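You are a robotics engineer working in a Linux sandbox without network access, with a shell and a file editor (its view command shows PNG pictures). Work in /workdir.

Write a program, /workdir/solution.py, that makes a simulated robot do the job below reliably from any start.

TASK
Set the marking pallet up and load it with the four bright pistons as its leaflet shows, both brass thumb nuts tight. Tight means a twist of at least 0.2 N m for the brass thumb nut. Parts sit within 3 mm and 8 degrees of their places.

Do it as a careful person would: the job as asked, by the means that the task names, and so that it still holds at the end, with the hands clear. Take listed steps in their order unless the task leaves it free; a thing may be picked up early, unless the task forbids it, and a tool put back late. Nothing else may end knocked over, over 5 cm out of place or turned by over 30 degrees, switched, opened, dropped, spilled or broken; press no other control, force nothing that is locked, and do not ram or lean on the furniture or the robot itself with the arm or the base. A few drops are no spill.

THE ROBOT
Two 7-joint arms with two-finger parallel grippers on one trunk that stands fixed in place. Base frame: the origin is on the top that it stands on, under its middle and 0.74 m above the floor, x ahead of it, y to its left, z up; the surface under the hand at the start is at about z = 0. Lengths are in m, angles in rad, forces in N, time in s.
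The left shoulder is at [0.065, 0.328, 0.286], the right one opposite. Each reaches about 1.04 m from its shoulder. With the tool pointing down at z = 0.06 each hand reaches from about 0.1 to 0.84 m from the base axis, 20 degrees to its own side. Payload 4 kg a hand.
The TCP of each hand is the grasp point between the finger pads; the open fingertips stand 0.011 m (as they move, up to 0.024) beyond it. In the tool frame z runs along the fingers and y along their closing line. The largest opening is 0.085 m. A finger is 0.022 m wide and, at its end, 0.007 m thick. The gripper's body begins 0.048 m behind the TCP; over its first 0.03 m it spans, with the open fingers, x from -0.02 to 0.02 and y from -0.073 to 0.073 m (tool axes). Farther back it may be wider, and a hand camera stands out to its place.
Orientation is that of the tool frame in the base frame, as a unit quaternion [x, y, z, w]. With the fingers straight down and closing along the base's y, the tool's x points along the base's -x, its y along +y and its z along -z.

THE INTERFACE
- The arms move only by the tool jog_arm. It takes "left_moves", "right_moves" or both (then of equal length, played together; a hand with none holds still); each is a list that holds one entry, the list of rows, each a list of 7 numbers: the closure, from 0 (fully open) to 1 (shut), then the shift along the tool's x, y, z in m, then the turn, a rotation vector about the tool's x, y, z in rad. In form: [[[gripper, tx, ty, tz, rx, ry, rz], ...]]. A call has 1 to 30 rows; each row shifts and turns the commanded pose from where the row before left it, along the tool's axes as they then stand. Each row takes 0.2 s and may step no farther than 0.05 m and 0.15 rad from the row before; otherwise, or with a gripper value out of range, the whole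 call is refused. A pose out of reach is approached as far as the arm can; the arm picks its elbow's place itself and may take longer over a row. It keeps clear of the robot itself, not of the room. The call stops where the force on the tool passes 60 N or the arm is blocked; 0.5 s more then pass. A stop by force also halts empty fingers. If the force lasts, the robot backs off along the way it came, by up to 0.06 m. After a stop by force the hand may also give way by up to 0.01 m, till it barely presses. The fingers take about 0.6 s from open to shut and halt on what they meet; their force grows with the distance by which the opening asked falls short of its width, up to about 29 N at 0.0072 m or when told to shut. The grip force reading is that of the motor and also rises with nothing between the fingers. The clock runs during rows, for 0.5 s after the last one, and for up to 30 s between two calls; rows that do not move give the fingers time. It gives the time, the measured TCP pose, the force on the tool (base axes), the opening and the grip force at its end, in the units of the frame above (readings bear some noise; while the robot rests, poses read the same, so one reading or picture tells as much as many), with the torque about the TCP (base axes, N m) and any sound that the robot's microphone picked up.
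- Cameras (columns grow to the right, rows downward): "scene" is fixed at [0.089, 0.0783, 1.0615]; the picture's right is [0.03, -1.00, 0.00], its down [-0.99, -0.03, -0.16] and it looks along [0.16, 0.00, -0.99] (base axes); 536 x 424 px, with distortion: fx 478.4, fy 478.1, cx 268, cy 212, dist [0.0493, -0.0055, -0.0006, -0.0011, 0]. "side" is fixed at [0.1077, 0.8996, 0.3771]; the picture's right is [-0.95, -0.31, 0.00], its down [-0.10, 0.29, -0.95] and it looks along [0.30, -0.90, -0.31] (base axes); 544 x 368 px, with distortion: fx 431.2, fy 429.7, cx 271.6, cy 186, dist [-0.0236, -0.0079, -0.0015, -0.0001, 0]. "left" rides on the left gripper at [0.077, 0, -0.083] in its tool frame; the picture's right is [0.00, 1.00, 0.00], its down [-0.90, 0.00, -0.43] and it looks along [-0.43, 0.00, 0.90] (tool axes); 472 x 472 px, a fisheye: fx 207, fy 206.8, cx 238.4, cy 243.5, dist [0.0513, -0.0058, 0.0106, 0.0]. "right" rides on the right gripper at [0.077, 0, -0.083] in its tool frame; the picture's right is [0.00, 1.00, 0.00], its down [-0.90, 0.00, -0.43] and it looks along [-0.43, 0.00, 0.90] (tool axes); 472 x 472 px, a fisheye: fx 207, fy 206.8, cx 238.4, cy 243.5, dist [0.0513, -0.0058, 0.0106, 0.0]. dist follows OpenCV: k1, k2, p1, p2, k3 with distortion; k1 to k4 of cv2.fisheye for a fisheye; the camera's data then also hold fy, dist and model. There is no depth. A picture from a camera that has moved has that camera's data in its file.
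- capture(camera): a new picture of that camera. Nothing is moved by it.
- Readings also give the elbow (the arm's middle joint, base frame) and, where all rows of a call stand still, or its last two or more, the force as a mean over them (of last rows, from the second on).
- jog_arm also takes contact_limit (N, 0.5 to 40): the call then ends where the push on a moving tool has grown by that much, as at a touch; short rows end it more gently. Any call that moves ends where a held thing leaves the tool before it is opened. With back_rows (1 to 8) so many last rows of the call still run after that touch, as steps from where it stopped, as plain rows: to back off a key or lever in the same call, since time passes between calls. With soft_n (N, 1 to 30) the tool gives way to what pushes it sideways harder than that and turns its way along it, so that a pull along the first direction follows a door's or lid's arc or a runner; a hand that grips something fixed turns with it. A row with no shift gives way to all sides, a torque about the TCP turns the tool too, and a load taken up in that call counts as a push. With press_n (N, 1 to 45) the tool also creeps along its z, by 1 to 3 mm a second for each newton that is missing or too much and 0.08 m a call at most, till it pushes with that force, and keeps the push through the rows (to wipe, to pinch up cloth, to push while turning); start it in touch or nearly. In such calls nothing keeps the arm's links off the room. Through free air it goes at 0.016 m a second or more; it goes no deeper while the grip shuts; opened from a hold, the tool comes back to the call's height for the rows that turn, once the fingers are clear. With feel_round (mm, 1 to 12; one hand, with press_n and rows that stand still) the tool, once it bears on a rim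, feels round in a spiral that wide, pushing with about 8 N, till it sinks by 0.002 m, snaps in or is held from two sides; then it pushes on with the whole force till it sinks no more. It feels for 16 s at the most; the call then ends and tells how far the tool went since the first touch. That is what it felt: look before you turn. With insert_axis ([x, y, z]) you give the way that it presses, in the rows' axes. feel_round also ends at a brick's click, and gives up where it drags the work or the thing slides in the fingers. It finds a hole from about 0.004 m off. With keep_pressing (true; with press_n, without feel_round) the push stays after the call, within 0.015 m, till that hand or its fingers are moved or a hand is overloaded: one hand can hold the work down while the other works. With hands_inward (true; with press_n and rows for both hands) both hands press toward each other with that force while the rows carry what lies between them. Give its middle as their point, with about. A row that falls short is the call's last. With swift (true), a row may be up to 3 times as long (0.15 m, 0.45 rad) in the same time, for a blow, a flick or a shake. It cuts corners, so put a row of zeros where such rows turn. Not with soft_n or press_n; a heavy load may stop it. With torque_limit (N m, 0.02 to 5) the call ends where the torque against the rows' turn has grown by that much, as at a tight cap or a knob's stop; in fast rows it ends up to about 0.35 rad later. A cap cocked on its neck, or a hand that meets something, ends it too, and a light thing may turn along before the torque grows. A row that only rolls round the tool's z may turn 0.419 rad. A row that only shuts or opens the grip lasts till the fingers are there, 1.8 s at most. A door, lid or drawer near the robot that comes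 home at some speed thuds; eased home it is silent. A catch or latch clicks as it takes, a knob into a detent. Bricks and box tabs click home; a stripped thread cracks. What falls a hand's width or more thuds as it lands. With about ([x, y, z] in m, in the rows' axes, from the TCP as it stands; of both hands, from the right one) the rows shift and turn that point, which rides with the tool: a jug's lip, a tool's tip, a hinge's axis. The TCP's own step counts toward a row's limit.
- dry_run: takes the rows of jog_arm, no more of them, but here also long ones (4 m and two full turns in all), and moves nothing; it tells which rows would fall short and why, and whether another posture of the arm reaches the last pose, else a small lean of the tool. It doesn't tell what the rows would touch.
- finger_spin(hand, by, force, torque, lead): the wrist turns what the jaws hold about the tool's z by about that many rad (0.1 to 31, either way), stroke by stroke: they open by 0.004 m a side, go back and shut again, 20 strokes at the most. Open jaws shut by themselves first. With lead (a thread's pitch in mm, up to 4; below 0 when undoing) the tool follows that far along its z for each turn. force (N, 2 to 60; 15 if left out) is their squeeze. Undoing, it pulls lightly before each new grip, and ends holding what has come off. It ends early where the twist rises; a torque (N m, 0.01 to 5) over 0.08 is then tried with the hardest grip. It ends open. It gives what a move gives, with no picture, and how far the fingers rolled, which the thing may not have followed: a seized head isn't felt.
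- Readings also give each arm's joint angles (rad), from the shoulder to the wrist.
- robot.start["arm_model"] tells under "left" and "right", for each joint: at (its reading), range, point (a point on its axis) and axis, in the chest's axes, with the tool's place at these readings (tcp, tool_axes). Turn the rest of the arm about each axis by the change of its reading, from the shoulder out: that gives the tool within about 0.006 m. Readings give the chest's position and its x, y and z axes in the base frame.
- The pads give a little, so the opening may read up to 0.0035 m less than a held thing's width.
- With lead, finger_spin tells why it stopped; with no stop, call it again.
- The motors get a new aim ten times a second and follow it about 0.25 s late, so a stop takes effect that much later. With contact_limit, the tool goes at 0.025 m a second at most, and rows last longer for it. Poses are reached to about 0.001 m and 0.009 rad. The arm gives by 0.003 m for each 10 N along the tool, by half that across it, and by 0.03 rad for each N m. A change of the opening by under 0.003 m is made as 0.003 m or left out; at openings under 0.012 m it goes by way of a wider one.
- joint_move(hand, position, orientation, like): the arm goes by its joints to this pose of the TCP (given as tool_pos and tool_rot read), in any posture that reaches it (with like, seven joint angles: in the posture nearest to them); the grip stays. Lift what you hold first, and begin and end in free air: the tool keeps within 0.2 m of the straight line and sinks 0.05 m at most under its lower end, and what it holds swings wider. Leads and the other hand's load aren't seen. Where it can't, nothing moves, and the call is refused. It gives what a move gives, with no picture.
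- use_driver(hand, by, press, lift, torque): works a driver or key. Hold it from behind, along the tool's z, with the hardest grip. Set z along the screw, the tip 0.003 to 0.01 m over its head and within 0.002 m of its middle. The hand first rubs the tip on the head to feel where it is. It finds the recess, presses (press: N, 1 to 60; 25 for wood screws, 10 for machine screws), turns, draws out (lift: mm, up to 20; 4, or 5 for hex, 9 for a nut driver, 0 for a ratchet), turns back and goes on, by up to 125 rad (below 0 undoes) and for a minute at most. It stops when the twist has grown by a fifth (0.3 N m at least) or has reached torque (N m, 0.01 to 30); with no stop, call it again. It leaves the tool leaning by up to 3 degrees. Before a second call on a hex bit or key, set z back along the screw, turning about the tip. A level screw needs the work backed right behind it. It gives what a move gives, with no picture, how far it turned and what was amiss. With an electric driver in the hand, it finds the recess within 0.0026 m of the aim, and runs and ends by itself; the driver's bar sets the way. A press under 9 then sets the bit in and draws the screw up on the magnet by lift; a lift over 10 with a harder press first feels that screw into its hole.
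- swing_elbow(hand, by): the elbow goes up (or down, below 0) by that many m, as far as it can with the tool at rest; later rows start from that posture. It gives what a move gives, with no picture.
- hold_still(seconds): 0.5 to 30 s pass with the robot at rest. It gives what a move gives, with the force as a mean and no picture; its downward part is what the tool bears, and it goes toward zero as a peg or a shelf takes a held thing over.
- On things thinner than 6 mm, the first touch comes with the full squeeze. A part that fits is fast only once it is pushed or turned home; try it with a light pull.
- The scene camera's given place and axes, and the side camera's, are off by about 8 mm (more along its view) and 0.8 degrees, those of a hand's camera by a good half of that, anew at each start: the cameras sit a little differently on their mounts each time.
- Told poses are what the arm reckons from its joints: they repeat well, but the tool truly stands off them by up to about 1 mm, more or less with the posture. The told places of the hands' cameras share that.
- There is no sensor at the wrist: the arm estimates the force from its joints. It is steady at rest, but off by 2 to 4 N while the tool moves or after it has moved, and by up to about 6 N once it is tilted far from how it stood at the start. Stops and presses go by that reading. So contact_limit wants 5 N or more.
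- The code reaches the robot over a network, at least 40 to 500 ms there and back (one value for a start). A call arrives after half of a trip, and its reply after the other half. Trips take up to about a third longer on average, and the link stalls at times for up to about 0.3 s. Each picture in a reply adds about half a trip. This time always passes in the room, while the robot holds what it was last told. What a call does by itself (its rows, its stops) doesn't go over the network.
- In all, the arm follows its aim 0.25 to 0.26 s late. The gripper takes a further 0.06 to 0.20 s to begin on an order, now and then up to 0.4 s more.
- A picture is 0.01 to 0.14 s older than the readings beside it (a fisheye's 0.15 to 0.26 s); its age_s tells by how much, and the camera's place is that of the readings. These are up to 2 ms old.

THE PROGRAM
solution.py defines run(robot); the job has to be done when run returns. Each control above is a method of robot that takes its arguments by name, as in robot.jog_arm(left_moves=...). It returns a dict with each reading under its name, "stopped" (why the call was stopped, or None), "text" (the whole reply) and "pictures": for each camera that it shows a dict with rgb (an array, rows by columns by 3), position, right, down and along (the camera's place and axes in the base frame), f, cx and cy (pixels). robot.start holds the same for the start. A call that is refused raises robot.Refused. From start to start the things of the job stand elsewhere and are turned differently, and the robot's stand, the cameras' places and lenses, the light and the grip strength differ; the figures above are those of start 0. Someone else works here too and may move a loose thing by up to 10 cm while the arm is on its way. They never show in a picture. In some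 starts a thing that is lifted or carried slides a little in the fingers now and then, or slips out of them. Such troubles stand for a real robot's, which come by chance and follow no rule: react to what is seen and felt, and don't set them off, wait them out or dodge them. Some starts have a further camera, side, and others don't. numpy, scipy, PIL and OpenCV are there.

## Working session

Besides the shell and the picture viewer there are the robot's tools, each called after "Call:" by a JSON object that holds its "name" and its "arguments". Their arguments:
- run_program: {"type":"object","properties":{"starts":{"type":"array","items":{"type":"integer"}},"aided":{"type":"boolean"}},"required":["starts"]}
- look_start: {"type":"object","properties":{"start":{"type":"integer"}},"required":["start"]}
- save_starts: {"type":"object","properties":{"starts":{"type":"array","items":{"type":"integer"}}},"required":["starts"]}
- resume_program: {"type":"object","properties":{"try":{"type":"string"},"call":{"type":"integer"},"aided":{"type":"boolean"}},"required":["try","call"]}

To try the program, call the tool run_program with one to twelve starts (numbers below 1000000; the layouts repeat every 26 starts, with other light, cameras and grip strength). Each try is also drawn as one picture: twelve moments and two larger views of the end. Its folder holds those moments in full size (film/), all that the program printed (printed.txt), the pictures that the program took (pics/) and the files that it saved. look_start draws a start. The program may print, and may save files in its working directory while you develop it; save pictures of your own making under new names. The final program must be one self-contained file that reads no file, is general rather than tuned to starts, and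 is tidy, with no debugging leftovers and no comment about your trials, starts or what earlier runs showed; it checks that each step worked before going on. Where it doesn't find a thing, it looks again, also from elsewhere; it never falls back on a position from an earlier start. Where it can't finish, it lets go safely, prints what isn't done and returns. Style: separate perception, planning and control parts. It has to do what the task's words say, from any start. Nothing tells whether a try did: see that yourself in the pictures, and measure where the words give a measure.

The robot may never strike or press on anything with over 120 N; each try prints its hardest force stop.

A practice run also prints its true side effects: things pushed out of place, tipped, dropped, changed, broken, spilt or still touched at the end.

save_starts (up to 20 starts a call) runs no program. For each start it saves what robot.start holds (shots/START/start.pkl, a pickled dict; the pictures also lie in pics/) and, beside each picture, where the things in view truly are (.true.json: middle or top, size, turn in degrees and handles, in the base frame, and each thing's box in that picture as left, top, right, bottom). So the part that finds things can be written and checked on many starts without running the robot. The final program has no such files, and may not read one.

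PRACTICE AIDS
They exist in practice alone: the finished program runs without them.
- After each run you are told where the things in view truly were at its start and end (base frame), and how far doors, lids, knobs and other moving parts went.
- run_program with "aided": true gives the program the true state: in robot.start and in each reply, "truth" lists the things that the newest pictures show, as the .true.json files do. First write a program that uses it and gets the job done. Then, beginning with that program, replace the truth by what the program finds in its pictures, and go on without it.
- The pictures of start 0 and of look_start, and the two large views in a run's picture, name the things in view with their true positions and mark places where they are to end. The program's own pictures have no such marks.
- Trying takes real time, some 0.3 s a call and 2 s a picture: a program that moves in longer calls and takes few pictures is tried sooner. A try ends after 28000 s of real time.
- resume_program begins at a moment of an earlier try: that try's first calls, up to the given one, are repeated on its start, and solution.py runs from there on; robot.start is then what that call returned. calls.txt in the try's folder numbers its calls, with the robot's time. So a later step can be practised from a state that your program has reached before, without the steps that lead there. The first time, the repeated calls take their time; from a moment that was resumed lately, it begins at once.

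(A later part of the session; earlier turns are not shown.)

```bash
cd /workdir && cat src/58_scene.py
```

```text
class Scene:
    """What is known of the bench, kept up to date from the hands' pictures."""

    def __init__(self):
        self.views, self.parts, self.leaflets = [], [], []
        self.pallet = self.kit = self.bench_end = self.changed = None
        self.clutter, self.ground = Solid(), Ground()
        self.leads, self.upset, self.begun, self.epoch = [], {PIN}, set(), 0

    def read_layout(self, views):
        """Finds the things that stay where they are; what a picture doesn't show is kept."""
        if self.pallet is None:
            fits = [find_pallet(view) for view in views]
            fit = max(fits, key=lambda f: f.support * min(1, f.counts[0] / 400))
            if fit.support < 0.6 or fit.counts[0] < 300:
                return
            self.pallet = levelled(fit.frame)
        kit = find_kit(views, self.pallet)
        self.kit = self.kit if kit is None else kit
        self.leaflets = find_leaflets(views) or self.leaflets
        beyond = (self.pallet if self.kit is None else self.kit)[1, 3] + 0.08
        self.bench_end = find_bench_end(views, beyond) or self.bench_end or beyond

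    def middle(self):
        """The middle of the work place."""
        return np.mean([frame[:3, 3] for _, frame in self.boards()], axis=0)

    def expect_change(self, point, kind):
        """Notes that things near a point may no longer lie as they were seen, and that a kind may have fallen."""
        self.changed, self.epoch, self.leads = np.array(point) * [1, 1, 0], len(self.views), []
        self.upset.add(kind)

    def boards(self):
        return [(model, frame) for model, frame in ((PALLET, self.pallet), (KIT, self.kit)) if frame is not None]

    def furniture(self):
        things = self.boards() + [(LEAFLET, frame) for frame in self.leaflets]
        return joined(model.solid.moved(frame) for model, frame in things)

    def room(self):
        """The bench top, the wall behind the leaflets, and the space past the bench's end behind the arm."""
        wall = min([frame[0, 3] for frame in self.leaflets], default=0.55) / MM + 190
        return (block((-1500, 1500), (-2000, 2000), (-200, 0)) + block((wall, 1500), (-2000, 2000), (0, 2000))
                + block((-900, 50), (self.bench_end / MM, 2000), (0, 2000)) + self.stands())

    def stands(self):
        return joined(LEAFLET_STAND.moved(frame) for frame in self.leaflets)

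    def obstacles(self, but=None):
        return self.room() + self.furniture() + self.clutter + self.solids(but)

    def solids(self, but=None):
        return joined(part.solid for part in self.parts if part is not but)

    def sight(self, view, but=None):
        """A picture with all that may hide something in it."""
        return view, view.blockers + self.furniture().grown(-0.7 * MM) + self.solids(but).grown(-0.3 * MM)

    def levels_under(self, start, ray, but=None, doubt=0.015):
        """The heights of the tops on which a thing along a ray may stand; the mask plate has holes."""
        plates = [(model.blob.moved(frame), 2 * doubt) for model, frame in self.boards()]
        plates += [(part.solid[1:], np.inf) for part in self.parts if part.kind is MASK and part is not but]
        levels = [0.0]
        for plate, margin in plates:
            centre, axes, half = plate.centre[0], plate.axes[0], plate.half[0]
            point = start + ray * (centre[2] + half[2] + 0.02 - start[2]) / ray[2]
            inside = np.min((half - np.abs((point - centre) @ axes))[:2])
            if inside > -doubt:
                levels = [centre[2] + half[2]] + levels * int(inside < margin)
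        return levels

    def stands_firm(self, kind, frame, known):
        """Whether a level pose is at one of a kind's places, or else stands on or in the top under it."""
        if any(norm((self.pallet @ goal - frame)[:3, 3] * [1, 1, 0.5]) < 0.006 for goal in kind.goals):
            return True
        feet = frame[2, 3], apply(frame, kind.model.hull)[:, 2].min()
        levels = self.levels_under(apply(frame, kind.look(tilt_of(frame)).middle), -Z, known, 0.003)
        return np.abs(np.subtract.outer(feet, levels)).min() < 1.5 * MM

    def loose(self, kind):
        return [part for part in self.parts if part.kind is kind and part.goal is None]

    def missing(self, kind):
        return sum(part.kind is kind and part.trusted for part in self.parts) < len(kind.goals)

    def hints(self, kinds, near):
        """Points worth a close look for some kinds, the best first, each with the doubtful part there, if any."""
        colours = {kind.model.colour for kind in kinds}
        hints = [(part.score, part.kind.model.colour, part.middle, part)
                 for part in self.parts if part.kind in kinds and not part.trusted]
        hints += [(LIKELY, colour, point, None) for colour, point in self.leads if colour in colours]
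        hints = [(score - 0.3 * norm(point - near), *rest, point, part) for score, *rest, point, part in hints]
        return [(point, part) for worth, colour, point, part in sorted(hints, key=lambda hint: -hint[0])
                if worth > LIKELY or colour in BRIGHT]

    def open_goals(self, kind):
        return [goal for goal in kind.goals if all(part.goal is not goal for part in self.parts)]

    def next_kind(self):
        """The kind of the leaflet's first step that is still to do."""
        return next((kind for kind in STEPS if self.open_goals(kind)), None)

    def claim_goal(self, part):
        """Counts a part as seated if it is seen in one of its open places; a pin has to pass through a tab too."""
        for goal in self.open_goals(part.kind):
            distance, angle = part.kind.mismatch(part.frame, self.pallet @ goal)
            if (part.score > LIKELY and distance < 0.0025 and angle < 0.12
                    and (part.kind is not PIN or norm(self.tab_offset(goal)) < 0.0025)):
                part.goal = goal
                self.begun.add(part.kind)

    def notice_seated(self, part):
        """Counts a part that shows in its place as seated; a nut counts only once it is felt to be tight."""
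        if part.kind is not NUT:
            self.claim_goal(part)

    def stud_under(self, part):
        """The place of the stud on which a nut sits that is still to be tightened, if it does."""
        for goal in self.open_goals(NUT) if part.kind is NUT and not part.fallen else ():
            offset = (part.frame - self.pallet @ goal)[:3, 3]
            if norm(offset[:2]) < 0.008 and offset[2] > -0.004:
                return goal
        return None

    def strays(self):
        """Loose parts that lie on the pallet."""
        plate = PALLET.solid[:1].moved(self.pallet)
        return [part for part in self.parts if part.goal is None and part.score > LIKELY
                and plate.distance(part.middle * [1, 1, 0] + 0.01 * Z) < 0.002]

    def witnesses(self, part, view):
        """The sharpest earlier pictures that show a place from other sides than this one does."""
        point, chosen = part.middle, [view]
        earlier = [v for v in self.views[part.since:] if v is not view and v.pixel_size(point) < 2.2 * MM]
        for other in sorted(earlier[-40:], key=lambda v: v.pixel_size(point)):
            if (all(unit(point - other.eye) @ unit(point - v.eye) < 0.97 for v in chosen)
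                    and other.sees(point) and other.blockers.entry(other.eye, point) > 1):
                chosen.append(other)
        return chosen[1:3]

    def refine(self, part, view, known=None):
        """A part fitted to a picture, and to earlier ones as far as they agree."""
        kind, model = part.kind, part.model
        reaches = (9, 6) * (model in kind.looks[:1]) + (4, 3, 2, 1.5)
        sights = [self.sight(v, known) for v in [view] + self.witnesses(part, view)]
        frame = part.frame
        fit = fit_edges(model, frame, sights[:1], part.spread, reaches)
        if fit.supports[0] > 0.35 and len(sights) > 1:
            joint = fit_edges(model, fit.frame if part.spread is STEADY else frame, sights, part.spread, reaches)
            if joint.supports[0] > fit.supports[0] - 0.08:
                fit = joint
        strain = 0.0
        if part.spread is STEADY:
            middle = apply(fit.frame, model.middle)
            strain = 0.3 * ramp(abs(middle[2] - part.middle[2]), 0.003, 0.007)
            fit.frame = turned(fit.frame, swing(fit.frame[:3, :3] @ frame[2, :3], Z), middle)
            fit.frame[2, 3] = frame[2, 3]
            strain += 0.3 * (not self.stands_firm(kind, fit.frame, known))
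        elif fit.supports[0] > 0.35:
            fit = self.rested(model, fit, sights[:len(fit.supports)], known)
        agreeing = sum(max(0, support - 0.4) for support in fit.supports[1:])
        strain += 0.3 * wrong_end(kind, fit.frame, *sights[0])
        score = fit.supports[0] + 0.15 * agreeing + 0.03 * (part.spread is STEADY) - strain
        if kind in PISTONS:
            masks = joined(mask.solid for mask in self.loose(MASK))
            score = piston_score(kind, fit.frame, sights, score, masks.distance(fit.frame[:3, 3] * [1, 1, 0]) < 0.005)
        if kind is SLEEVE:
            outline, _ = match_outlines(view, model, fit.frame[None], sights[0][1], self.lookalikes("dark", known))
            score *= ramp(outline[0], 0.15, 0.6)
        if tilt_of(fit.frame) > FALLEN:
            score -= 0.2 * ramp(abs(self.clearance(apply(fit.frame, model.hull), known)), 0.003, 0.01)
        if kind in SPIGOTS:
            without_tab = model.hull[model.hull[:, 1] > -0.03]
            score -= 0.25 * ramp(self.clearance(apply(fit.frame, without_tab), known), 0.006, 0.012)
        return Part(kind, fit.frame, part.spread, score, part.since, view.pixel_size(part.middle), None, fit.counts[0])

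    def orient(self, part, view, known=None):
        """Settles what a part's outline leaves open: where a piston's bore points, which end of the key is its top."""
        model, point = part.kind.model, part.middle
        if part.kind is KEY and part.fallen and label_contrast(part.frame, view) < 0:
            part.frame = turned(part.frame, turn(part.frame[:3, 1], np.pi), point)
        if part.kind in PISTONS and not part.fallen:
            views = [v for v in self.views[part.since:] if v.sees(point) and v.blockers.entry(v.eye, point) > 1]
            views.sort(key=lambda v: -norm(np.cross(unit(v.eye - point), part.frame[:3, 2])) / v.pixel_size(point))
            sights = [self.sight(v, known) for v in views[:8]]
            sights = [s for s in sights if fit_edges(model, part.frame, [s], STEADY, ()).support > 0.4]
            angle, part.bore = bore_angle(part.kind, part.frame, sights)
            part.frame = part.frame @ flat_pose(0, 0, 0, angle * (part.bore > 0))

    def clearance(self, hull, known):
        """How far a thing with this hull would float over all that could bear it, or else sink into it."""
        firm = joined(p.solid for p in self.parts if (p.goal is not None or p.kind is MASK) and p is not known)
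        return (self.room() + self.furniture() + firm).distance(hull).min()

    def rested(self, model, fit, sights, known):
        """A fit slid along the line of sight till it touches what lies under it, if the pictures agree."""
        view = sights[0][0]
        ray = unit(apply(fit.frame, model.middle) - view.eye)
        lowest = apply(fit.frame, model.hull)[:, 2].min()
        drop = min((level - lowest for level in self.levels_under(view.eye, ray, known)), key=abs)
        again = fit_edges(model, shifted(fit.frame, ray * drop / ray[2]), sights, (3, 3, 0.2, 1.5, 1.5, 5), (2, 1.5))
        return again if again.support > fit.support - 0.04 else fit

    def seats_near(self, kind, view, ray):
        """The open places of a kind that lie along a ray."""
        frames = [self.pallet @ goal for goal in self.open_goals(kind)]
        return [frame for frame in frames
                if norm(np.cross(apply(frame, kind.model.middle) - view.eye, ray)) < kind.model.blob_radius]

    def guesses(self, kind, tilts, view, ray, known):
        """Poses of a kind, at some tilts, whose outlines match what is seen along a ray."""
        fallen, (_, blockers) = tilts[0] > 0, self.sight(view, known)
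        model, turns = kind.look(math.radians(tilts[0])), resting_turns(kind, tilts)
        levels = self.levels_under(view.eye, ray, known)
        frames = np.concatenate([resting_poses(model, turns, view, ray, level) for level in levels])
        matches = match_outlines(view, model, frames, blockers, self.lookalikes(model.colour, known))
        seats = self.seats_near(kind, view, ray) if kind in (self.next_kind(), *self.begun) and not fallen else []
        return best_outlines(kind, *matches, 10 if fallen else 4) + [(SURE, frame) for frame in seats]

    def identify(self, view, ray, colour, known=None, tracked=None):
        """The part of this colour that best explains what is seen along a ray, if any does.

        Of two poses that fit alike, the one that accounts for more edges is the better. A kind that
        nothing has upset is taken to be fallen only if it fits much better so. On the crowded
        pallet a slender part may also be propped up half way.
        """
        kinds = [kind for kind in STEPS if kind.model.colour == colour and self.open_goals(kind)]
        found, since = [tracked] * bool(tracked), known.since if known else self.epoch
        attitudes = [(tilts, kind) for kind in kinds for tilts in kind.attitudes]
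        if np.isfinite(PALLET.bulk.moved(self.pallet).grown(0.01).entry(view.eye, view.eye + ray)):
            attitudes += [((45,), kind) for kind in kinds if kind in SLENDER]
        for tilts, kind in sorted(attitudes, key=lambda pair: pair[0]):
            fallen = tilts[0] > 0
            if fallen and kind not in self.upset and any(part.score > CERTAIN for part in found):
                continue
            for i, (outline, frame) in enumerate(self.guesses(kind, tilts, view, ray, known)):
                rests = np.abs(frame[2, :3]).max() > 0.999 or kind.is_round
                for spread in [STEADY] * int(rests) + [LEANING] * int(not rests or fallen and i < 2):
                    part = self.refine(Part(kind, frame, spread, since=since), view, known)
                    part.score = 0.75 * part.score + 0.25 * outline - fallen * (0.03 if kind in self.upset else 0.1)
                    found.append(part)
        found = [part for part in found if part.score > LIKELY]
        return max(found, default=None, key=lambda part: part.score * (
            1 + part.edges / max(other.edges for other in found if other.kind is part.kind)))

    def lookalikes(self, colour, but=None):
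        """Known things that show the same colour."""
        solid = joined(part.solid for part in self.parts if part is not but and part.kind.model.colour == colour)
        if colour in SEATS:
            solid += joined(rod(41, (0, 1), x, y) for x, y in SEATS[colour]).moved(self.pallet)
        return solid

    def unexplained(self, view, colour, but=None):
        """Rays through the middles of the patches of a colour that nothing known accounts for."""
        mask = (view.layer(colour) * view.unblocked() > 0.5).astype(np.uint8)
        rays = view.rays(np.stack([columns, rows], axis=-1))
        spots = view.eye + rays * (-view.eye[2] / np.minimum(rays[:, 2:], -0.3))
        beyond = 0.0 if colour == "dark" else 0.06
        keep = (rays[:, 2] < -0.3) & (spots[:, 1] < self.bench_end + beyond)
        keep &= (spots[:, 0] > -0.04 - 2 * beyond) & (spots[:, 0] < 0.8)
        hiding = self.lookalikes(colour, but) + self.stands()
        hiding += self.furniture() if colour == "silver" else Solid()
        if colour == "dark":
            hiding += joined(solid.moved(frame) for model, frame in self.boards() for _, solid in model.paints[1:])
            hiding += joined(part.solid for part in self.loose(MASK))
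        keep[keep] = np.isinf(hiding.grown(2 * MM).entry(view.eye, spots[keep]))
        mask[rows[~keep], columns[~keep]] = 0
        _, _, stats, centres = cv2.connectedComponentsWithStats(mask)
        radii = [kind.model.blob_radius for kind in STEPS if kind.model.colour == colour]
        found = []
        for area, ray in zip(stats[1:, cv2.CC_STAT_AREA], view.rays(centres[1:])):
            grain = view.pixel_size(view.eye + ray * (0.02 - view.eye[2]) / ray[2])
            if grain < 2.4 * MM and 0.4 * min(radii) < grain * math.sqrt(area) < 2.6 * max(radii):
                found.append(ray)
        return found

    def in_sight(self, view, part):
        _, blockers = self.sight(view, part)
        points = apply(part.frame, part.model.blob.grown(-MM).hull().reshape(-1, 3))
        points = points[points[:, 2] >= np.median(points[:, 2]) - MM]
        clear = view.sample(view.unblocked(), view.project(points)) > 0.99
        return np.mean(clear & (blockers.entry(view.eye, points) > 1)) > 0.75

    def update(self, view, focus=None, enough=np.inf):
        """Checks the loose parts in a new picture and looks for missing ones.

        The part in focus is identified afresh, unless it fits well enough where it was.
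        """
        self.views.append(view)
        for part in [p for p in self.parts if p.goal is None]:
            if part is focus:
                self.recheck(part, view, enough, False)
            elif view.pixel_size(part.middle) < max(MM, 0.8 * part.grain) and self.in_sight(view, part):
                self.recheck(part, view, CERTAIN if part.spread is STEADY else np.inf, part.score > SURE)
        self.find_missing(view)
        fixed = self.furniture() + self.stands()
        self.ground.note(view, fixed + joined(part.solid for part in self.parts if part.trusted))
        self.clutter = self.ground.clutter(self.bench_end, fixed + self.solids())

    def find_missing(self, view):
        """Adds the missing parts that a picture shows; a bright patch that matches none is kept as a lead."""
        self.leads = [(colour, point) for colour, point in self.leads if self.solids().distance(point) > 0.015]
        for colour in dict.fromkeys(kind.model.colour for kind in STEPS if self.missing(kind)):
            for ray in self.unexplained(view, colour):
                part = self.identify(view, ray, colour)
                if part and (self.solids() + self.stands()).distance(part.middle) > 2 * MM:
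                    self.orient(part, view)
                    self.parts.append(part)
                    self.notice_seated(part)
                elif not part and colour in BRIGHT:
                    self.leads.append((colour, view.eye + ray * (0.02 - view.eye[2]) / ray[2]))
        self.parts = [part for part in self.parts if part.trusted or self.missing(part.kind)]

    def recheck(self, part, view, enough, spared):
        """Fits a part anew; one that isn't confirmed is forgotten, or only doubted if it is to be spared."""
        seen = self.refine(part, view, part)
        if seen.score < enough:
            colour, ray = part.kind.model.colour, unit(part.middle - view.eye)
            if seen.score < SURE:
                patches = [other for other in self.unexplained(view, colour, part)
                           if norm(np.cross(other, part.middle - view.eye)) < 0.025]
                ray = max(patches, key=ray.dot, default=ray)
            seen = self.identify(view, ray, colour, part, seen) or seen
        if seen.score > LIKELY:
            self.orient(seen, view, part)
            vars(part).update(vars(seen))
            self.notice_seated(part)
        elif spared:
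            part.score = SURE
        else:
            self.parts.remove(part)

    def check_seated(self, views):
        """Forgets the seated parts that these pictures should show in their places and don't."""
        for part in [p for p in self.parts if p.goal is not None]:
            sights = [self.sight(view, part) for view in views if self.in_sight(view, part)]
            if sights:
                fits = [fit_edges(part.kind.model, shifted(part.frame, lift * MM * Z), sights, SEATED, (4, 3, 2, 1.5))
                        for lift in (0, 5, 10)]
                best = max(fits, key=lambda fit: fit.support + 0.08 * (fit is fits[0]))
                distance, _ = part.kind.mismatch(best.frame, self.pallet @ part.goal)
                if (max(best.supports) + FAINT * (part.kind in PISTONS) < LIKELY
                        or distance > 0.003 and best.support > FAIR):
                    self.parts.remove(part)

    def loaded_pallet(self):
        """The pallet and what is seated on it as one model, for the load hides many of the pallet's own edges."""
        paints, bulk = list(PALLET.paints), PALLET.bulk
        for part in [p for p in self.parts if p.goal is not None]:
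            frame = inverse(self.pallet) @ part.frame
            if part.kind in PISTONS:
                bulk += part.kind.model.solid.moved(frame).grown(MM)
            else:
                paints += [(colour, solid.moved(frame)) for colour, solid in part.kind.model.paints]
        return Model(paints, PALLET.marks, PALLET.spacing / MM, bulk)

    def fit_pallet(self, model, view, frame, reaches):
        loose = joined(part.solid for part in self.parts if part.goal is None).grown(0.5 * MM)
        return fit_edges(model, frame, [(view, view.blockers + loose)], (4, 4, 0.4, 0.1, 0.1, 2), reaches)

    def follow_pallet(self, view):
        """Fits the pallet in a new picture; small differences are mostly the arm's errors and count only in part."""
        model = self.loaded_pallet()
        fit = self.fit_pallet(model, view, self.pallet, (3, 2, 1.5, 1.5))
        if fit.counts[0] > 60 and fit.support < FAIR:
            anew = levelled(find_pallet(view).frame)
            anew = anew @ flat_pose(0, 0, 0, np.pi * (anew[:, 0] @ self.pallet[:, 0] < 0))
            fits = [self.fit_pallet(model, view, frame, (6, 4, 3, 2, 1.5)) for frame in (self.pallet, anew)]
            fit = max([fit] + [f for f in fits if f.counts[0] > 60], key=lambda f: f.support)
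        if fit.counts[0] > 60 and fit.support > FAIR:
            distance, _ = gap(fit.frame, self.pallet)
            moved = distance > 1.5 * MM and fit.support > self.fit_pallet(model, view, self.pallet, ()).support + 0.2
            self.set_pallet(between(self.pallet, fit.frame, 1.0 if moved else 0.4 * min(1, MM / distance)))

    def set_pallet(self, frame):
        frame = levelled(frame)
        for part in self.parts:
            if part.goal is not None:
                part.frame = frame @ inverse(self.pallet) @ part.frame
        self.pallet = frame

    @staticmethod
    def find_held(view, kind, tool, hold, gripped, pivot):
        """Where a held part sits in the tool's axes; since it was gripped it may have slid or swung between the pads."""
        sights, fits = [(view, view.blockers)], []
        axes, lean = swing(tool[:3, 2], -Z) @ tool[:3, :3], np.pi - tilt_of(tool)
        for swung in (0, -7, 7, -16, 16, -28, 28):
            guesses = [turned(gripped, turn(Y, math.radians(swung)), pivot)] if swung else [hold, gripped]
            spread = (0.35 + lean, 0.5, 1.5, 0.3, 3 if swung else 0.7, 1.5)
            for guess, slid in itertools.product(guesses, (0, 3, 6, 10)):
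                fit = fit_edges(kind.model, shifted(tool @ guess, -slid * MM * Z), sights, spread, (4, 3, 2, 1.5), axes)
                if not fits or fit.support > (0.7 if swung else FAIR):
                    doubt = 0.05 * bool(slid) + 0.04 * bool(swung) + 0.35 * gap(fit.frame, tool @ gripped)[1]
                    fits.append((fit.support - doubt, fit))
            merit, best = max(fits, key=lambda option: option[0])
            if merit > (SURE if swung else LIKELY):
                break
        return Fit(inverse(tool) @ best.frame, best.supports, best.counts)

    def find_seated(self, view, kind, frame, known=None):
        """A part at the pose in which it was put down."""
        sight, spread = self.sight(view, known), STEADY if tilt_of(frame) < 0.1 else LEANING
        fit = fit_edges(kind.model, frame, [sight], SEATED, (3, 2, 1.5))
        score = fit.support + FAINT * (kind in PISTONS) - 0.3 * wrong_end(kind, fit.frame, *sight)
        return Part(kind, fit.frame, spread, score, len(self.views), view.pixel_size(frame[:3, 3]))

    def spigot_at(self, goal):
        """The seated spigot whose tab belongs over one of the pins' places."""
        spigots = [part for part in self.parts if part.kind in SPIGOTS and part.goal is not None]
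        return next((part for part in spigots if norm((part.goal - goal)[:2, 3]) < 0.05), None)

    def tab_offset(self, goal):
        """How far the hole in a spigot's tab is from the pallet's hole under a pin's place."""
        spigot = self.spigot_at(goal)
        if spigot is None:
            return np.ones(3)
        return (apply(spigot.frame, np.array(TAB_HOLE) * MM) - apply(self.pallet, goal[:3, 3])) * [1, 1, 0]

    def follow_tab(self, view, goal):
        """Fits the turn of the spigot at a pin's place, which is free till it is pinned."""
        part = self.spigot_at(goal)
        seat, sights = self.pallet @ part.goal, [self.sight(view, part)]
        guesses = [part.kind.twin(seat, part.frame, True), *(seat @ pose(matrix=turn(Z, np.radians(range(-35, 36, 7)))))]
        fits = [fit_edges(part.kind.model, guess, sights, (0.3, 0.3, 0.2, 0.1, 0.1, 4), (4, 3, 2, 1.5))
                for guess in guesses]
        best = max(fits, key=lambda fit: fit.support + 0.04 * (fit is fits[0]))
        if best.support > LIKELY:
            part.frame = best.frame
```

```bash
cd /workdir && grep -n "key" runs/036_start104/printed.txt | sed -n 1,200p | awk -F: '$1>1100' | cut -c1-190 | sed -n 1,70p; cat dev/views.py; cat dev/pic.py
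```

```text
1152:== STATE 799 key
1153:== PICK key (443.6 245.5 20.0) yaw 89.5 tilt 0.0 sc 0.97 gr 0.99 S right cost 0.5 pitch 0 grip 0 goal 1.1s
1157:     focus key (443.8 245.5 20.0) yaw 89.1 tilt 0.0 sc 1.03 gr 0.96 S d [-0.  -0.2  0. ] r [-0.   0.  -0.4]
1161:     focus key (443.8 245.4 20.0) yaw 88.6 tilt 0.0 sc 1.07 gr 0.67 S d [-0.1 -0.   0. ] r [-0.   0.  -0.5]
1165:== DROP key (431.1 230.5 93.4) yaw 91.7 tilt 5.1
1168:the key slipped out of the fingers
1169:== STATE 810 key
1180:     + key (431.4 228.9 33.4) yaw 119.8 tilt 95.9 sc 0.59 gr 1.68 L
1181:== PICK key (427.5 229.4 33.7) yaw 122.9 tilt 96.0 sc 0.66 gr 1.13 L left cost 52.1 pitch 90 grip 4 STAGE96 5.1s
1187:     focus key (429.2 233.3 32.4) yaw 109.3 tilt 99.6 sc 0.91 gr 0.94 L d [ 4.1 -1.3 -1.2] r [ -7.   -5.8 -23. ]
1188:the key is not where it was seen
1189:== STATE 822 key
1200:== PICK key (429.2 233.3 32.4) yaw 109.3 tilt 99.6 sc 0.91 gr 0.94 L left cost 49.7 pitch 110 grip 2 STAGE100 9.4s
1204:     focus key (429.7 231.6 23.6) yaw 100.7 tilt 91.7 sc 1.00 gr 0.97 L d [0.7 8.8 1.1] r [ 8.2  0.1 -6.6]
1208:     focus key (429.9 232.0 24.3) yaw 99.4 tilt 89.6 sc 0.82 gr 0.68 L d [ 0.2 -0.8 -0.3] r [ 2.1 -0.1 -1.1]
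1214:the key slipped out of the fingers
1215:== STATE 839 key
1219:     + key (569.2 304.4 3.0) yaw -96.2 tilt 90.0 sc 0.90 gr 1.07 S
1220:== PICK key (569.2 304.4 3.0) yaw -96.2 tilt 90.0 sc 0.90 gr 1.07 S left cost 20.8 pitch 90 grip 1 STAGE90 19.1s
1224:     focus key (569.4 304.5 3.0) yaw -96.0 tilt 90.0 sc 1.03 gr 0.91 S d [-0.1  0.  -0.2] r [0.  0.2 0. ]
1228:     focus key (569.2 304.6 3.0) yaw -95.9 tilt 90.0 sc 0.89 gr 0.61 S d [-0.   0.   0.3] r [0.  0.1 0. ]
1246:     seated key (548.2 340.6 3.3) yaw 174.4 tilt 89.5 sc 0.89 gr 0.79 L vs release d [-0.1  0.2 -0.1] r [ 0.1 -0.1  0.1] vs goal 
1247:     focus key (548.2 340.3 6.2) yaw 178.6 tilt 93.5 sc 0.94 gr 0.82 L d [ 0.   2.9 -0.4] r [3.9 0.  4. ]
1249:== STATE 861 key
1250:== PICK key (548.2 340.3 6.2) yaw 178.6 tilt 93.5 sc 0.94 gr 0.82 L left cost 13.8 pitch 50 grip 1 goal 4.5s
1254:     focus key (548.4 340.5 3.4) yaw 174.8 tilt 89.4 sc 0.92 gr 0.97 L d [-0.4 -2.8  0.4] r [-4.   0.1 -3.7]
1258:     focus key (552.5 379.8 3.6) yaw -5.9 tilt 90.4 sc 0.90 gr 0.67 L d [-0.3 -0.1 39.6] r [  0.8 179.5   0.3]
1260:the key is not where it was seen
1261:== STATE 868 key
1262:== PICK key (552.5 379.8 3.6) yaw -5.9 tilt 90.4 sc 0.90 gr 0.67 L left cost 16.3 pitch 72 grip 1 STAGE0 5.8s
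1267:     focus key (548.4 340.5 3.4) yaw 173.8 tilt 89.7 sc 0.94 gr 0.96 L d [ 0.   0.  39.5] r [   0.9 -179.5    0.1]
1268:the key is not where it was seen
1269:== STATE 872 key
1270:== PICK key (548.4 340.5 3.4) yaw 173.8 tilt 89.7 sc 0.94 gr 0.96 L left cost 11.9 pitch 40 grip 1 goal 4.4s
1275:     focus key (548.3 340.5 3.5) yaw 174.0 tilt 89.8 sc 1.06 gr 0.98 L d [ 0.   0.  -0.1] r [ 0.1 -0.4  0.6]
1279:     focus key (552.5 379.9 3.7) yaw -5.8 tilt 90.4 sc 0.96 gr 0.67 L d [-0.   0.  39.7] r [   0.1 -179.9    0.3]
1281:the key is not where it was seen
1282:== STATE 880 key
1283:== PICK key (552.5 379.9 3.7) yaw -5.8 tilt 90.4 sc 0.96 gr 0.67 L left cost 21.4 pitch 72 grip 1 STAGE0 6.8s
1288:     focus key (548.0 340.1 4.0) yaw 175.2 tilt 91.3 sc 0.92 gr 0.97 L d [-0.5  0.7 40.1] r [  -1.1 -179.6    2.7]
1289:the key is not where it was seen
1290:== STATE 884 key
1291:== PICK key (548.0 340.1 4.0) yaw 175.2 tilt 91.3 sc 0.92 gr 0.97 L left cost 15.6 pitch 72 grip 1 STAGE0 5.6s
1296:     focus key (548.7 340.7 3.5) yaw 174.7 tilt 89.6 sc 0.99 gr 0.97 L d [-0.7 -0.5  0.7] r [-1.8 -0.1 -0.4]
1300:     focus key (552.5 380.2 3.7) yaw -6.0 tilt 90.3 sc 1.01 gr 0.67 L d [ 0.  -0.1 39.7] r [ -0.3 179.9   0.1]
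1302:the key is not where it was seen
1303:== STATE 892 key
1304:== PICK key (552.5 380.2 3.7) yaw -6.0 tilt 90.3 sc 1.01 gr 0.67 L left cost 26.2 pitch 72 grip 1 STAGE0 6.9s
1309:     focus key (548.4 340.6 3.3) yaw 174.0 tilt 89.7 sc 0.99 gr 0.96 L d [-0.2 -0.1 39.8] r [ -1.  179.9  -0.1]
1310:the key is not where it was seen
1311:== STATE 896 key
1312:== PICK key (548.4 340.6 3.3) yaw 174.0 tilt 89.7 sc 0.99 gr 0.96 L left cost 16.9 pitch 40 grip 1 goal 5.4s
1317:     focus key (548.5 340.6 3.4) yaw 174.5 tilt 89.8 sc 1.07 gr 0.98 L d [-0.1  0.1 -0. ] r [ 0.1 -0.   0.5]
1321:     focus key (552.5 380.2 3.7) yaw -6.0 tilt 90.3 sc 0.98 gr 0.67 L d [ 0.   0.2 39.8] r [   0.4 -179.8    0.3]
1323:the key is not where it was seen
1324:== STATE 904 key
1325:== PICK key (552.5 380.2 3.7) yaw -6.0 tilt 90.3 sc 0.98 gr 0.67 L left cost 31.5 pitch 72 grip 1 STAGE0 7.4s
1330:     focus key (548.1 339.8 4.1) yaw 177.5 tilt 91.0 sc 0.92 gr 0.97 L d [-0.5  0.6 40.6] r [  -2.7 -179.2    2.2]
1331:the key is not where it was seen
1332:== STATE 908 key
1333:== PICK key (548.1 339.8 4.1) yaw 177.5 tilt 91.0 sc 0.92 gr 0.97 L left cost 18.3 pitch 40 grip 1 goal 5.2s
1338:     focus key (548.9 331.5 0.6) yaw 175.6 tilt 90.4 sc 0.91 gr 0.98 L d [-1.6 -3.5 -8.2] r [-0.7 -0.2 -1.7]
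1339:the key is not where it was seen
1340:== STATE 912 key
1341:== PICK key (548.9 331.5 0.6) yaw 175.6 tilt 90.4 sc 0.91 gr 0.98 L left cost 22.8 pitch 90 grip 1 STAGE90 18.8s
1345:     focus key (548.5 340.9 3.0) yaw 174.3 tilt 90.0 sc 0.97 gr 0.92 S d [1.2 2.4 9.3] r [-0.4 -0.8 -0.5]
1346:the key is not where it was seen
1347:== STATE 915 key
1348:== PICK key (548.5 340.9 3.0) yaw 174.3 tilt 90.0 sc 0.97 gr 0.92 S left cost 20.5 pitch 72 grip 1 STAGE0 6.4s
1352:     focus key (548.6 340.7 3.0) yaw 174.4 tilt 90.0 sc 1.04 gr 0.97 S d [-0.2 -0.  -0.1] r [-0.   0.1  0. ]
"""views_of(run) -> {call: View} with the calibrated mounts and robot blockers, without replaying"""
exec(open('/workdir/dev/replay.py').read())
import re
def views_of(run,src=True):
    d='/workdir/runs/'+run; log=load_log(d)
    if 'View' not in globals(): load_code(d,src)
    sts=sorted(glob.glob(d+'/state_*.pkl'),key=lambda f:int(f.split('_')[-1][:-4])); st=pickle.load(open(sts[-1],'rb'))
    off=int(re.search(r'#(\d+)',open(d+'/printed.txt').read()).group(1))-1
    class R: start={**st['start'],**log[0][2]}
    rig=Rig(R); out={}
    for n,(name,kw,r) in enumerate(log):
        if isinstance(r,str) or n==0: continue
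        if name!='capture':
            for a in rig.arms: a.read(r)
            continue
        (cam,p),=decode(r)['pictures'].items()
        if cam not in st['arms'] or st['arms'][cam]['mount'] is None: continue
        v=rig.view(p); v.frame=v.told@st['arms'][cam]['mount']; v.trust=1; a=[a for a in rig.arms if a.side==cam][0]; v.tool=a.tool; v.opening=a.opening; out[n+off]=v
    return out
def scene_at(run,n):
    num=lambda f:int(f.split('_')[-1][:-4]); f=[f for f in sorted(glob.glob('/workdir/runs/%s/state_*.pkl'%run),key=num) if num(f)<=n][-1]; st=pickle.load(open(f,'rb')); sc=Scene()
    vars(sc).update(st['scene']); sc.clutter=Solid(**st['clutter'])
    for k,F,steady,score,grain,g,*_ in st['parts']: sc.parts.append(Part(STEPS[k],F,STEADY if steady else LEANING,score,0,grain,STEPS[k].goals[g[0]] if g else None))
    return sc
"""python3 dev/pic.py run call1 call2 ... [--crop x0 y0 x1 y1] -> tmp/p.png"""
import sys; exec(open('/workdir/dev/replay.py').read())
a=sys.argv[1:]; box=None
if '--crop' in a: i=a.index('--crop'); box=[int(v) for v in a[i+1:i+5]]; a=a[:i]
d='/workdir/runs/'+a[0]; log=load_log(d); import re
off=0
m=re.search(r'#(\d+)',open(d+'/printed.txt').read()); off=int(m.group(1))-1
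ims=[]
for n in a[1:]:
    name,kw,r=log[int(n)-off]; im=cv2.imread(PICS[list(r['pictures'].values())[0]['rgb']])
    if box: im=im[box[1]:box[3],box[0]:box[2]]
    s=(1500//min(len(a)-1,3) if len(a)>2 else 900)/im.shape[1]; im=cv2.resize(im,None,fx=s,fy=s,interpolation=cv2.INTER_CUBIC)
    im=(255*(im/255.)**.75).astype(np.uint8); cv2.putText(im,n,(5,22),0,.7,(0,0,255),2); ims.append(im)
c=min(3,len(ims))
while len(ims)%c: ims.append(0*ims[0])
cv2.imwrite('/workdir/tmp/p.png',np.vstack([np.hstack(ims[i:i+c]) for i in range(0,len(ims),c)]))
```

```bash
cd /workdir && sed -n 1249,1282p runs/036_start104/printed.txt | grep -n "capture\|focus" | cut -c1-150; python3 dev/pic.py 036_start104 864 866 871 875 878 883 --crop 120 150 360 390
```

```text
5:  #864 capture
6:     focus key (548.4 340.5 3.4) yaw 174.8 tilt 89.4 sc 0.92 gr 0.97 L d [-0.4 -2.8  0.4] r [-4.   0.1 -3.7]
9:  #867 capture
10:     focus key (552.5 379.8 3.6) yaw -5.9 tilt 90.4 sc 0.90 gr 0.67 L d [-0.3 -0.1 39.6] r [  0.8 179.5   0.3]
18:  #872 capture
19:     focus key (548.4 340.5 3.4) yaw 173.8 tilt 89.7 sc 0.94 gr 0.96 L d [ 0.   0.  39.5] r [   0.9 -179.5    0.1]
26:  #876 capture
27:     focus key (548.3 340.5 3.5) yaw 174.0 tilt 89.8 sc 1.06 gr 0.98 L d [ 0.   0.  -0.1] r [ 0.1 -0.4  0.6]
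30:  #879 capture
31:     focus key (552.5 379.9 3.7) yaw -5.8 tilt 90.4 sc 0.96 gr 0.67 L d [-0.   0.  39.7] r [   0.1 -179.9    0.3]Traceback (most recent call last):
  File "/workdir/dev/pic.py", line 10, in <module>
    name,kw,r=log[int(n)-off]; im=cv2.imread(PICS[list(r['pictures'].values())[0]['rgb']])
                                                  ~~~~~~~~~~~~~~~~~~~~~~~~~~~~^^^
IndexError: list index out of range
```

```bash
cd /workdir && python3 dev/pic.py 036_start104 864 867 872 876 879 884 --crop 120 130 360 370
```

```text
(no output)
```

View /workdir/tmp/p.png

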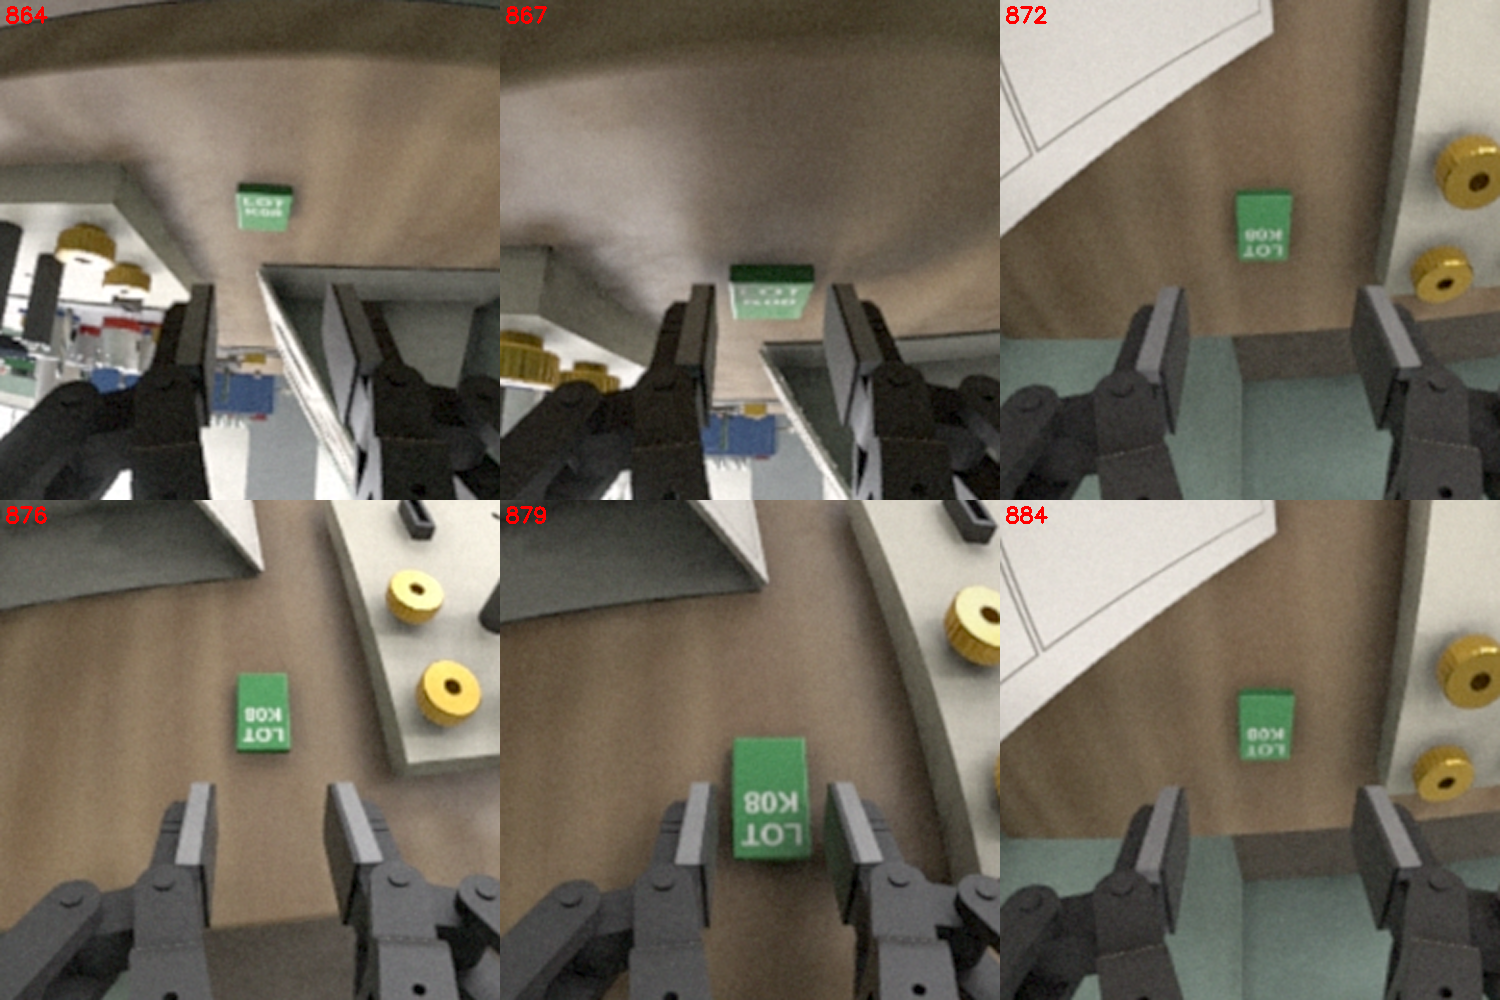

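```bash
cd /workdir && sed -n 1,138p src/40_camera.py && cat src/45_fit.py
```

```text
# ======================================================================================
# Perception: cameras and colours
# ======================================================================================


BRIGHT = ("red", "blue", "yellow", "green")
LAYERS = BRIGHT + ("grey", "silver", "shade", "slate", "dark", "wood", "paper")
EDGE_NOISE, KEPT = 0.5, 10


def ramp(value, low, high):
    return np.clip((value - low) / (high - low), 0, 1)


@functools.lru_cache(maxsize=None)
def image_circle(shape, centre):
    rows, columns = np.indices(shape)
    return (np.hypot(columns - centre[0], rows - centre[1]) <= min(shape) / 2 + 3).astype(np.float32)


class View:
    """One picture with its camera's place and lens; what is worked out from it is kept only for a while."""

    def __init__(self, picture, blockers):
        self.blockers, self.trust = blockers, 0.2
        self.bytes = np.array(picture["rgb"], np.uint8)
        left, _, right = np.linalg.svd(
            np.array([picture["right"], picture["down"], picture["along"]], float).T)
        self.told = pose(picture["position"], left @ right)
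        self.frame = self.told
        self.focal = np.array([picture["f"], picture.get("fy", picture["f"])], float)
        self.centre = np.array([picture["cx"], picture["cy"]], float)
        self.dist = np.zeros(5)
        self.dist[:len(picture.get("dist", []))] = picture.get("dist", [])
        self.fisheye = picture.get("model") == "fisheye"
        shape = self.bytes.shape[:2]
        self.valid = image_circle(shape, tuple(self.centre)) if self.fisheye else np.ones(shape, np.float32)

    @property
    def eye(self):
        return self.frame[:3, 3]

    def lens(self, local):
        """Pixels of points that are given in the camera's axes."""
        x, y, z = np.moveaxis(local, -1, 0)
        k = self.dist
        if self.fisheye:
            radius = np.hypot(x, y) + 1e-12
            angle = np.arctan2(radius, z)
            t = angle * angle
            scale = angle * (1 + t * (k[0] + t * (k[1] + t * (k[2] + t * k[3])))) / radius
            a, b = x * scale, y * scale
        else:
            z = np.maximum(z, 1e-3)
            x, y = np.clip(x / z, -1.5, 1.5), np.clip(y / z, -1.5, 1.5)
            t = x * x + y * y
            scale = 1 + t * (k[0] + t * (k[1] + t * k[4]))
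            a = x * scale + 2 * k[2] * x * y + k[3] * (t + 2 * x * x)
            b = y * scale + k[2] * (t + 2 * y * y) + 2 * k[3] * x * y
        return np.stack([a, b], axis=-1) * self.focal + self.centre

    def project(self, points):
        return self.lens((np.asarray(points, float) - self.eye) @ self.frame[:3, :3])

    def rays(self, pixels):
        seen = (np.asarray(pixels, float) - self.centre) / self.focal
        guess = seen.copy()
        for _ in range(12):
            if self.fisheye:
                angle = norm(guess)[..., None]
                local = np.concatenate([unit(guess) * np.sin(angle), np.cos(angle)], axis=-1)
            else:
                local = unit(np.concatenate([guess, np.ones_like(guess[..., :1])], axis=-1))
            guess = guess + 0.7 * (seen - (self.lens(local) - self.centre) / self.focal)
        return local @ self.frame[:3, :3].T

    def on_level(self, pixels, height):
        """Where the rays of these pixels meet a level plane."""
        rays = self.rays(pixels)
        return self.eye + rays * ((height - self.eye[2]) / np.minimum(rays[..., 2:], -1e-3))

    def pixel_size(self, point):
        return norm(np.asarray(point) - self.eye) / self.focal[0]

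    @staticmethod
    def sample(image, pixels, method=cv2.INTER_LINEAR):
        pixels = np.asarray(pixels, np.float32)
        flat = pixels.reshape(-1, 2)
        width = min(len(flat), 4096)
        if not width:
            return np.zeros(pixels.shape[:-1] + image.shape[2:], image.dtype)
        padded = np.resize(flat, (-(-len(flat) // width), width, 2))
        values = cv2.remap(image, padded, None, method, borderMode=cv2.BORDER_CONSTANT)
        values = values.reshape((-1,) + image.shape[2:])[:len(flat)]
        return values.reshape(pixels.shape[:-1] + image.shape[2:])

    def sees(self, points):
        return self.sample(self.valid, self.project(points)) > 0.99

    def covered_by(self, solid):
        """Which pixels show a solid, with a small rim."""
        rows, columns = np.mgrid[1.5:self.valid.shape[0]:4, 1.5:self.valid.shape[1]:4]
        hit = solid.entry(self.eye, self.eye + self.rays(np.stack([columns, rows], axis=-1))) < 2
        hit = cv2.resize(hit.astype(np.float32), self.valid.shape[::-1])
        return (cv2.dilate(hit, np.ones((5, 5))) > 0.1).astype(np.float32)

    @functools.lru_cache(maxsize=KEPT)
    def unblocked(self):
        """Which pixels show the room and not the robot."""
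        return self.valid * (1 - self.covered_by(self.blockers.grown(3 * MM)))

    def layer(self, name):
        return self.layers()[name]

    @functools.lru_cache(maxsize=KEPT)
    def layers(self):
        """How much each pixel looks like each colour; shade and slate only count as differences."""
        rgb = self.bytes.astype(np.float32)
        red, green, blue = np.moveaxis(np.log(cv2.GaussianBlur(rgb, (0, 0), 0.6) + 4), -1, 0)
        warm, gold, light = red - green, green - blue, np.maximum(np.maximum(red, green), blue)
        grey = ramp(np.abs(warm + gold), 0.34, 0.16) * ramp(np.abs(warm), 0.22, 0.1)
        wood = ramp(warm, 0.06, 0.11) * ramp(warm, 0.4, 0.3) * ramp(gold, 0.08, 0.14) * ramp(gold, 0.5, 0.4)
        lit = (wood > 0.9) & (self.valid > 0)
        light -= np.percentile(light[lit], 75) if lit.any() else light.mean()
        return {
            "rgb": rgb,
            "red": ramp(warm, 0.35, 0.75) * ramp(gold - warm, 0.1, -0.1),
            "blue": ramp(-warm - gold, 0.3, 0.7) * ramp(gold, -0.05, -0.2),
            "yellow": ramp(gold, 0.45, 0.85) * ramp(gold - warm, 0.1, 0.3) * ramp(warm, -0.2, -0.05),
            "green": ramp(np.minimum(-warm, gold), 0.12, 0.32),
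            "grey": grey * ramp(light, -0.75, -0.45),
            "silver": grey * ramp(light, -0.52, -0.28),
            "shade": -1.2 * light,
            "slate": 0.6 * grey - light,
            "dark": grey * ramp(light, -0.2, -0.5),
            "wood": wood * ramp(light, -0.75, -0.5),
            "paper": ramp(warm, 0.13, 0.08) * ramp(np.abs(gold), 0.3, 0.22) * ramp(light, -0.1, 0.15),
        }
CREASE, ANY_EDGE = -2, -1


@dataclass
class Edges:
    """Edges of a model as found in one picture."""

    points: np.ndarray
    slopes: np.ndarray
    offsets: np.ndarray
    found: np.ndarray
    weights: np.ndarray

    def jacobian(self, anchor):
        """Pixels that each edge moves per shift along and turn about the anchor's axes."""
        lever = np.cross(self.points - anchor[:3, 3], self.slopes)
        return np.hstack([self.slopes @ anchor[:3, :3], lever @ anchor[:3, :3]])

    def hits(self):
        return self.found * np.exp(-0.5 * (self.offsets / 0.9) ** 2)

    def support(self):
        return np.sum(self.hits() * self.weights) / (self.weights.sum() + 1)


def visible_edges(view, model, frame, blockers):
    """The model's edge points in sight, their normals, and which colour layer falls across each.

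    Edges that are seen nearly end on are thinned out, for their points crowd together in the picture.
    """
    eye = apply(inverse(frame), view.eye)
    points, tangents = (np.concatenate(p) for p in zip(model.creases, model.solid.flanks(eye, model.spacing)))
    side_on = norm(np.cross(tangents, unit(points - eye))) > 0.5 * (np.arange(len(points)) * 0.618 % 1)
    points, tangents = points[side_on], tangents[side_on]
    normals = unit(np.cross(tangents, points - eye))
    probe = 1.5 * normals * (norm(points - eye) / view.focal[0])[:, None]
    layers = np.full(len(points), CREASE)
    for colour, solid in model.paints[::-1]:
        if colour:
            on_it = np.abs(solid.distance(points)) < 0.05 * MM
            behind, ahead = (np.isfinite(solid.entry(eye, points + s * probe)) for s in (-1, 1))
            outline = on_it & (behind != ahead)
            normals[outline & ahead] *= -1
            layers[outline] = LAYERS.index(colour)
    for mark in model.marks:
        facing = unit(eye - mark.points) @ mark.normal > 0.3
        outward = np.cross(mark.tangents, mark.normal)[facing] * mark.sign
        across = unit(np.cross(mark.tangents, mark.points - eye))[facing]
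        across *= np.sign(np.sum(across * outward, axis=1))[:, None]
        points, normals = np.vstack([points, mark.points[facing]]), np.vstack([normals, across])
        layers = np.append(layers, np.full(len(across), LAYERS.index(mark.layer) if mark.layer else ANY_EDGE))
    free = model.solid.grown(-0.02 * MM).entry(eye, points) > 1
    points, normals, layers = apply(frame, points[free]), normals[free] @ frame[:3, :3].T, layers[free]
    size = view.pixel_size(points)[:, None]
    free = view.sees(points)
    for side in (-1.5, 1.5):
        free &= blockers.entry(view.eye, points + side * size * normals) > 1
    return points[free], normals[free], layers[free]


def find_edges(view, model, frame, blockers, reach):
    """Searches across each of the model's edges, as far as reach pixels, for the real one.

    An edge with the wrong colour behind it counts less but still counts, for gloss and shade hide colours.
    """
    points, normals, layers = visible_edges(view, model, frame, blockers)
    if not len(points):
        return Edges(points, normals, *np.zeros((3, 0)))
    pixels = view.project(points)
    along = unit(view.project(points + 1e-5 * np.cross(normals, unit(points - view.eye))) - pixels)
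    across = along[:, ::-1] * [1, -1]
    scale = np.sum((view.project(points + 1e-5 * normals) - pixels) * across, axis=1) / 1e-5
    across *= np.sign(scale)[:, None]
    steps = np.arange(-math.ceil(reach * 3) - 4, math.ceil(reach * 3) + 5) / 3
    track = pixels[:, None] + steps[:, None] * across[:, None]
    colour = sum(view.sample(view.layer("rgb"), track + s * along[:, None], cv2.INTER_CUBIC) for s in (-0.7, 0.7))
    contrast = norm(colour[:, 5:-1] - colour[:, 1:-5]) / 2
    gate = np.full(contrast.shape, 1.0)
    for index in set(layers[layers >= 0]):
        level = view.sample(view.layer(LAYERS[index]), track[layers == index])
        gate[layers == index] = np.clip((level[:, :-6] - level[:, 6:]) / 0.25, 0.3, 1)
    steps = steps[3:-3]
    left, peak, right = contrast[:, :-2], contrast[:, 1:-1], contrast[:, 2:]
    strength = np.where((peak >= left) & (peak > right), peak * gate[:, 1:-1], 0)
    best = np.argmax(np.sqrt(strength) * np.exp(-0.5 * (steps[1:-1] / reach) ** 2), axis=1)
    left, peak, right, strength, gate = (v[np.arange(len(best)), best]
                                         for v in (left, peak, right, strength, gate[:, 1:-1]))
    offsets = steps[best + 1] + np.clip((left - right) / (left - 2 * peak + right - 1e-6), -1, 1) / 6
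    dimness = np.clip(200 / (colour.mean(axis=(1, 2)) + 1), 1, 1.8)
    found = ramp(strength * dimness, 5, 17) * (0.65 + 0.35 * gate)
    return Edges(points, normals * np.abs(scale)[:, None], offsets, found, np.where(layers == CREASE, 0.35, 1))


def robust_step(jacobian, offsets, weights, spread, pull, scale):
    """The step that best explains the offsets, against a prior that pulls it back to -pull."""
    step = np.zeros(len(spread))
    for width in (2 * scale, scale, scale, scale):
        share = weights / (1 + ((offsets - jacobian @ step) / width) ** 2) ** 2 / EDGE_NOISE ** 2
        information = (jacobian.T * share) @ jacobian + np.diag(spread ** -2.0)
        step = np.linalg.solve(information, jacobian.T @ (share * offsets) - pull / spread ** 2)
    return step


def twist(step):
    return pose(step[:3], rotation(step[3:]))


@dataclass
class Fit:
    """A pose found from edges; for each picture, the share that agree and how many were in sight."""

    frame: np.ndarray
    supports: list
    counts: list

    @property
    def support(self):
        return np.dot(self.supports, self.counts) / (sum(self.counts) + 1e-9)


def fit_edges(model, frame, sights, spread, reaches=(3, 2, 1.5, 1.5), axes=None):
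    """Moves a model till its edges lie on those of some pictures, given with what blocks them.

    spread is the prior's standard deviation (mm and degrees) along and about the given axes; each
    round searches as many pixels as its reach, and with no round the pose is only judged.
    """
    spread = np.concatenate([np.array(spread[:3]) * MM, np.radians(spread[3:])]) + 1e-7
    anchor = pose(apply(frame, model.middle), np.eye(3) if axes is None else axes)
    total = np.zeros(6)
    edges = [] if reaches else [find_edges(view, model, frame, blockers, 1.5) for view, blockers in sights]
    for reach in reaches:
        edges = [find_edges(view, model, frame, blockers, reach) for view, blockers in sights]
        weights = np.concatenate([e.found * e.weights for e in edges])
        step = robust_step(np.vstack([e.jacobian(anchor) for e in edges]),
                           np.concatenate([e.offsets for e in edges]), weights, spread, total, reach / 2)
        frame = anchor @ twist(step) @ inverse(anchor) @ frame
        for e in edges:
            e.offsets -= e.jacobian(anchor) @ step
        anchor[:3, 3] = apply(frame, model.middle)
        total += step
    return Fit(frame, [e.support() for e in edges], [e.weights.sum() for e in edges])
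```

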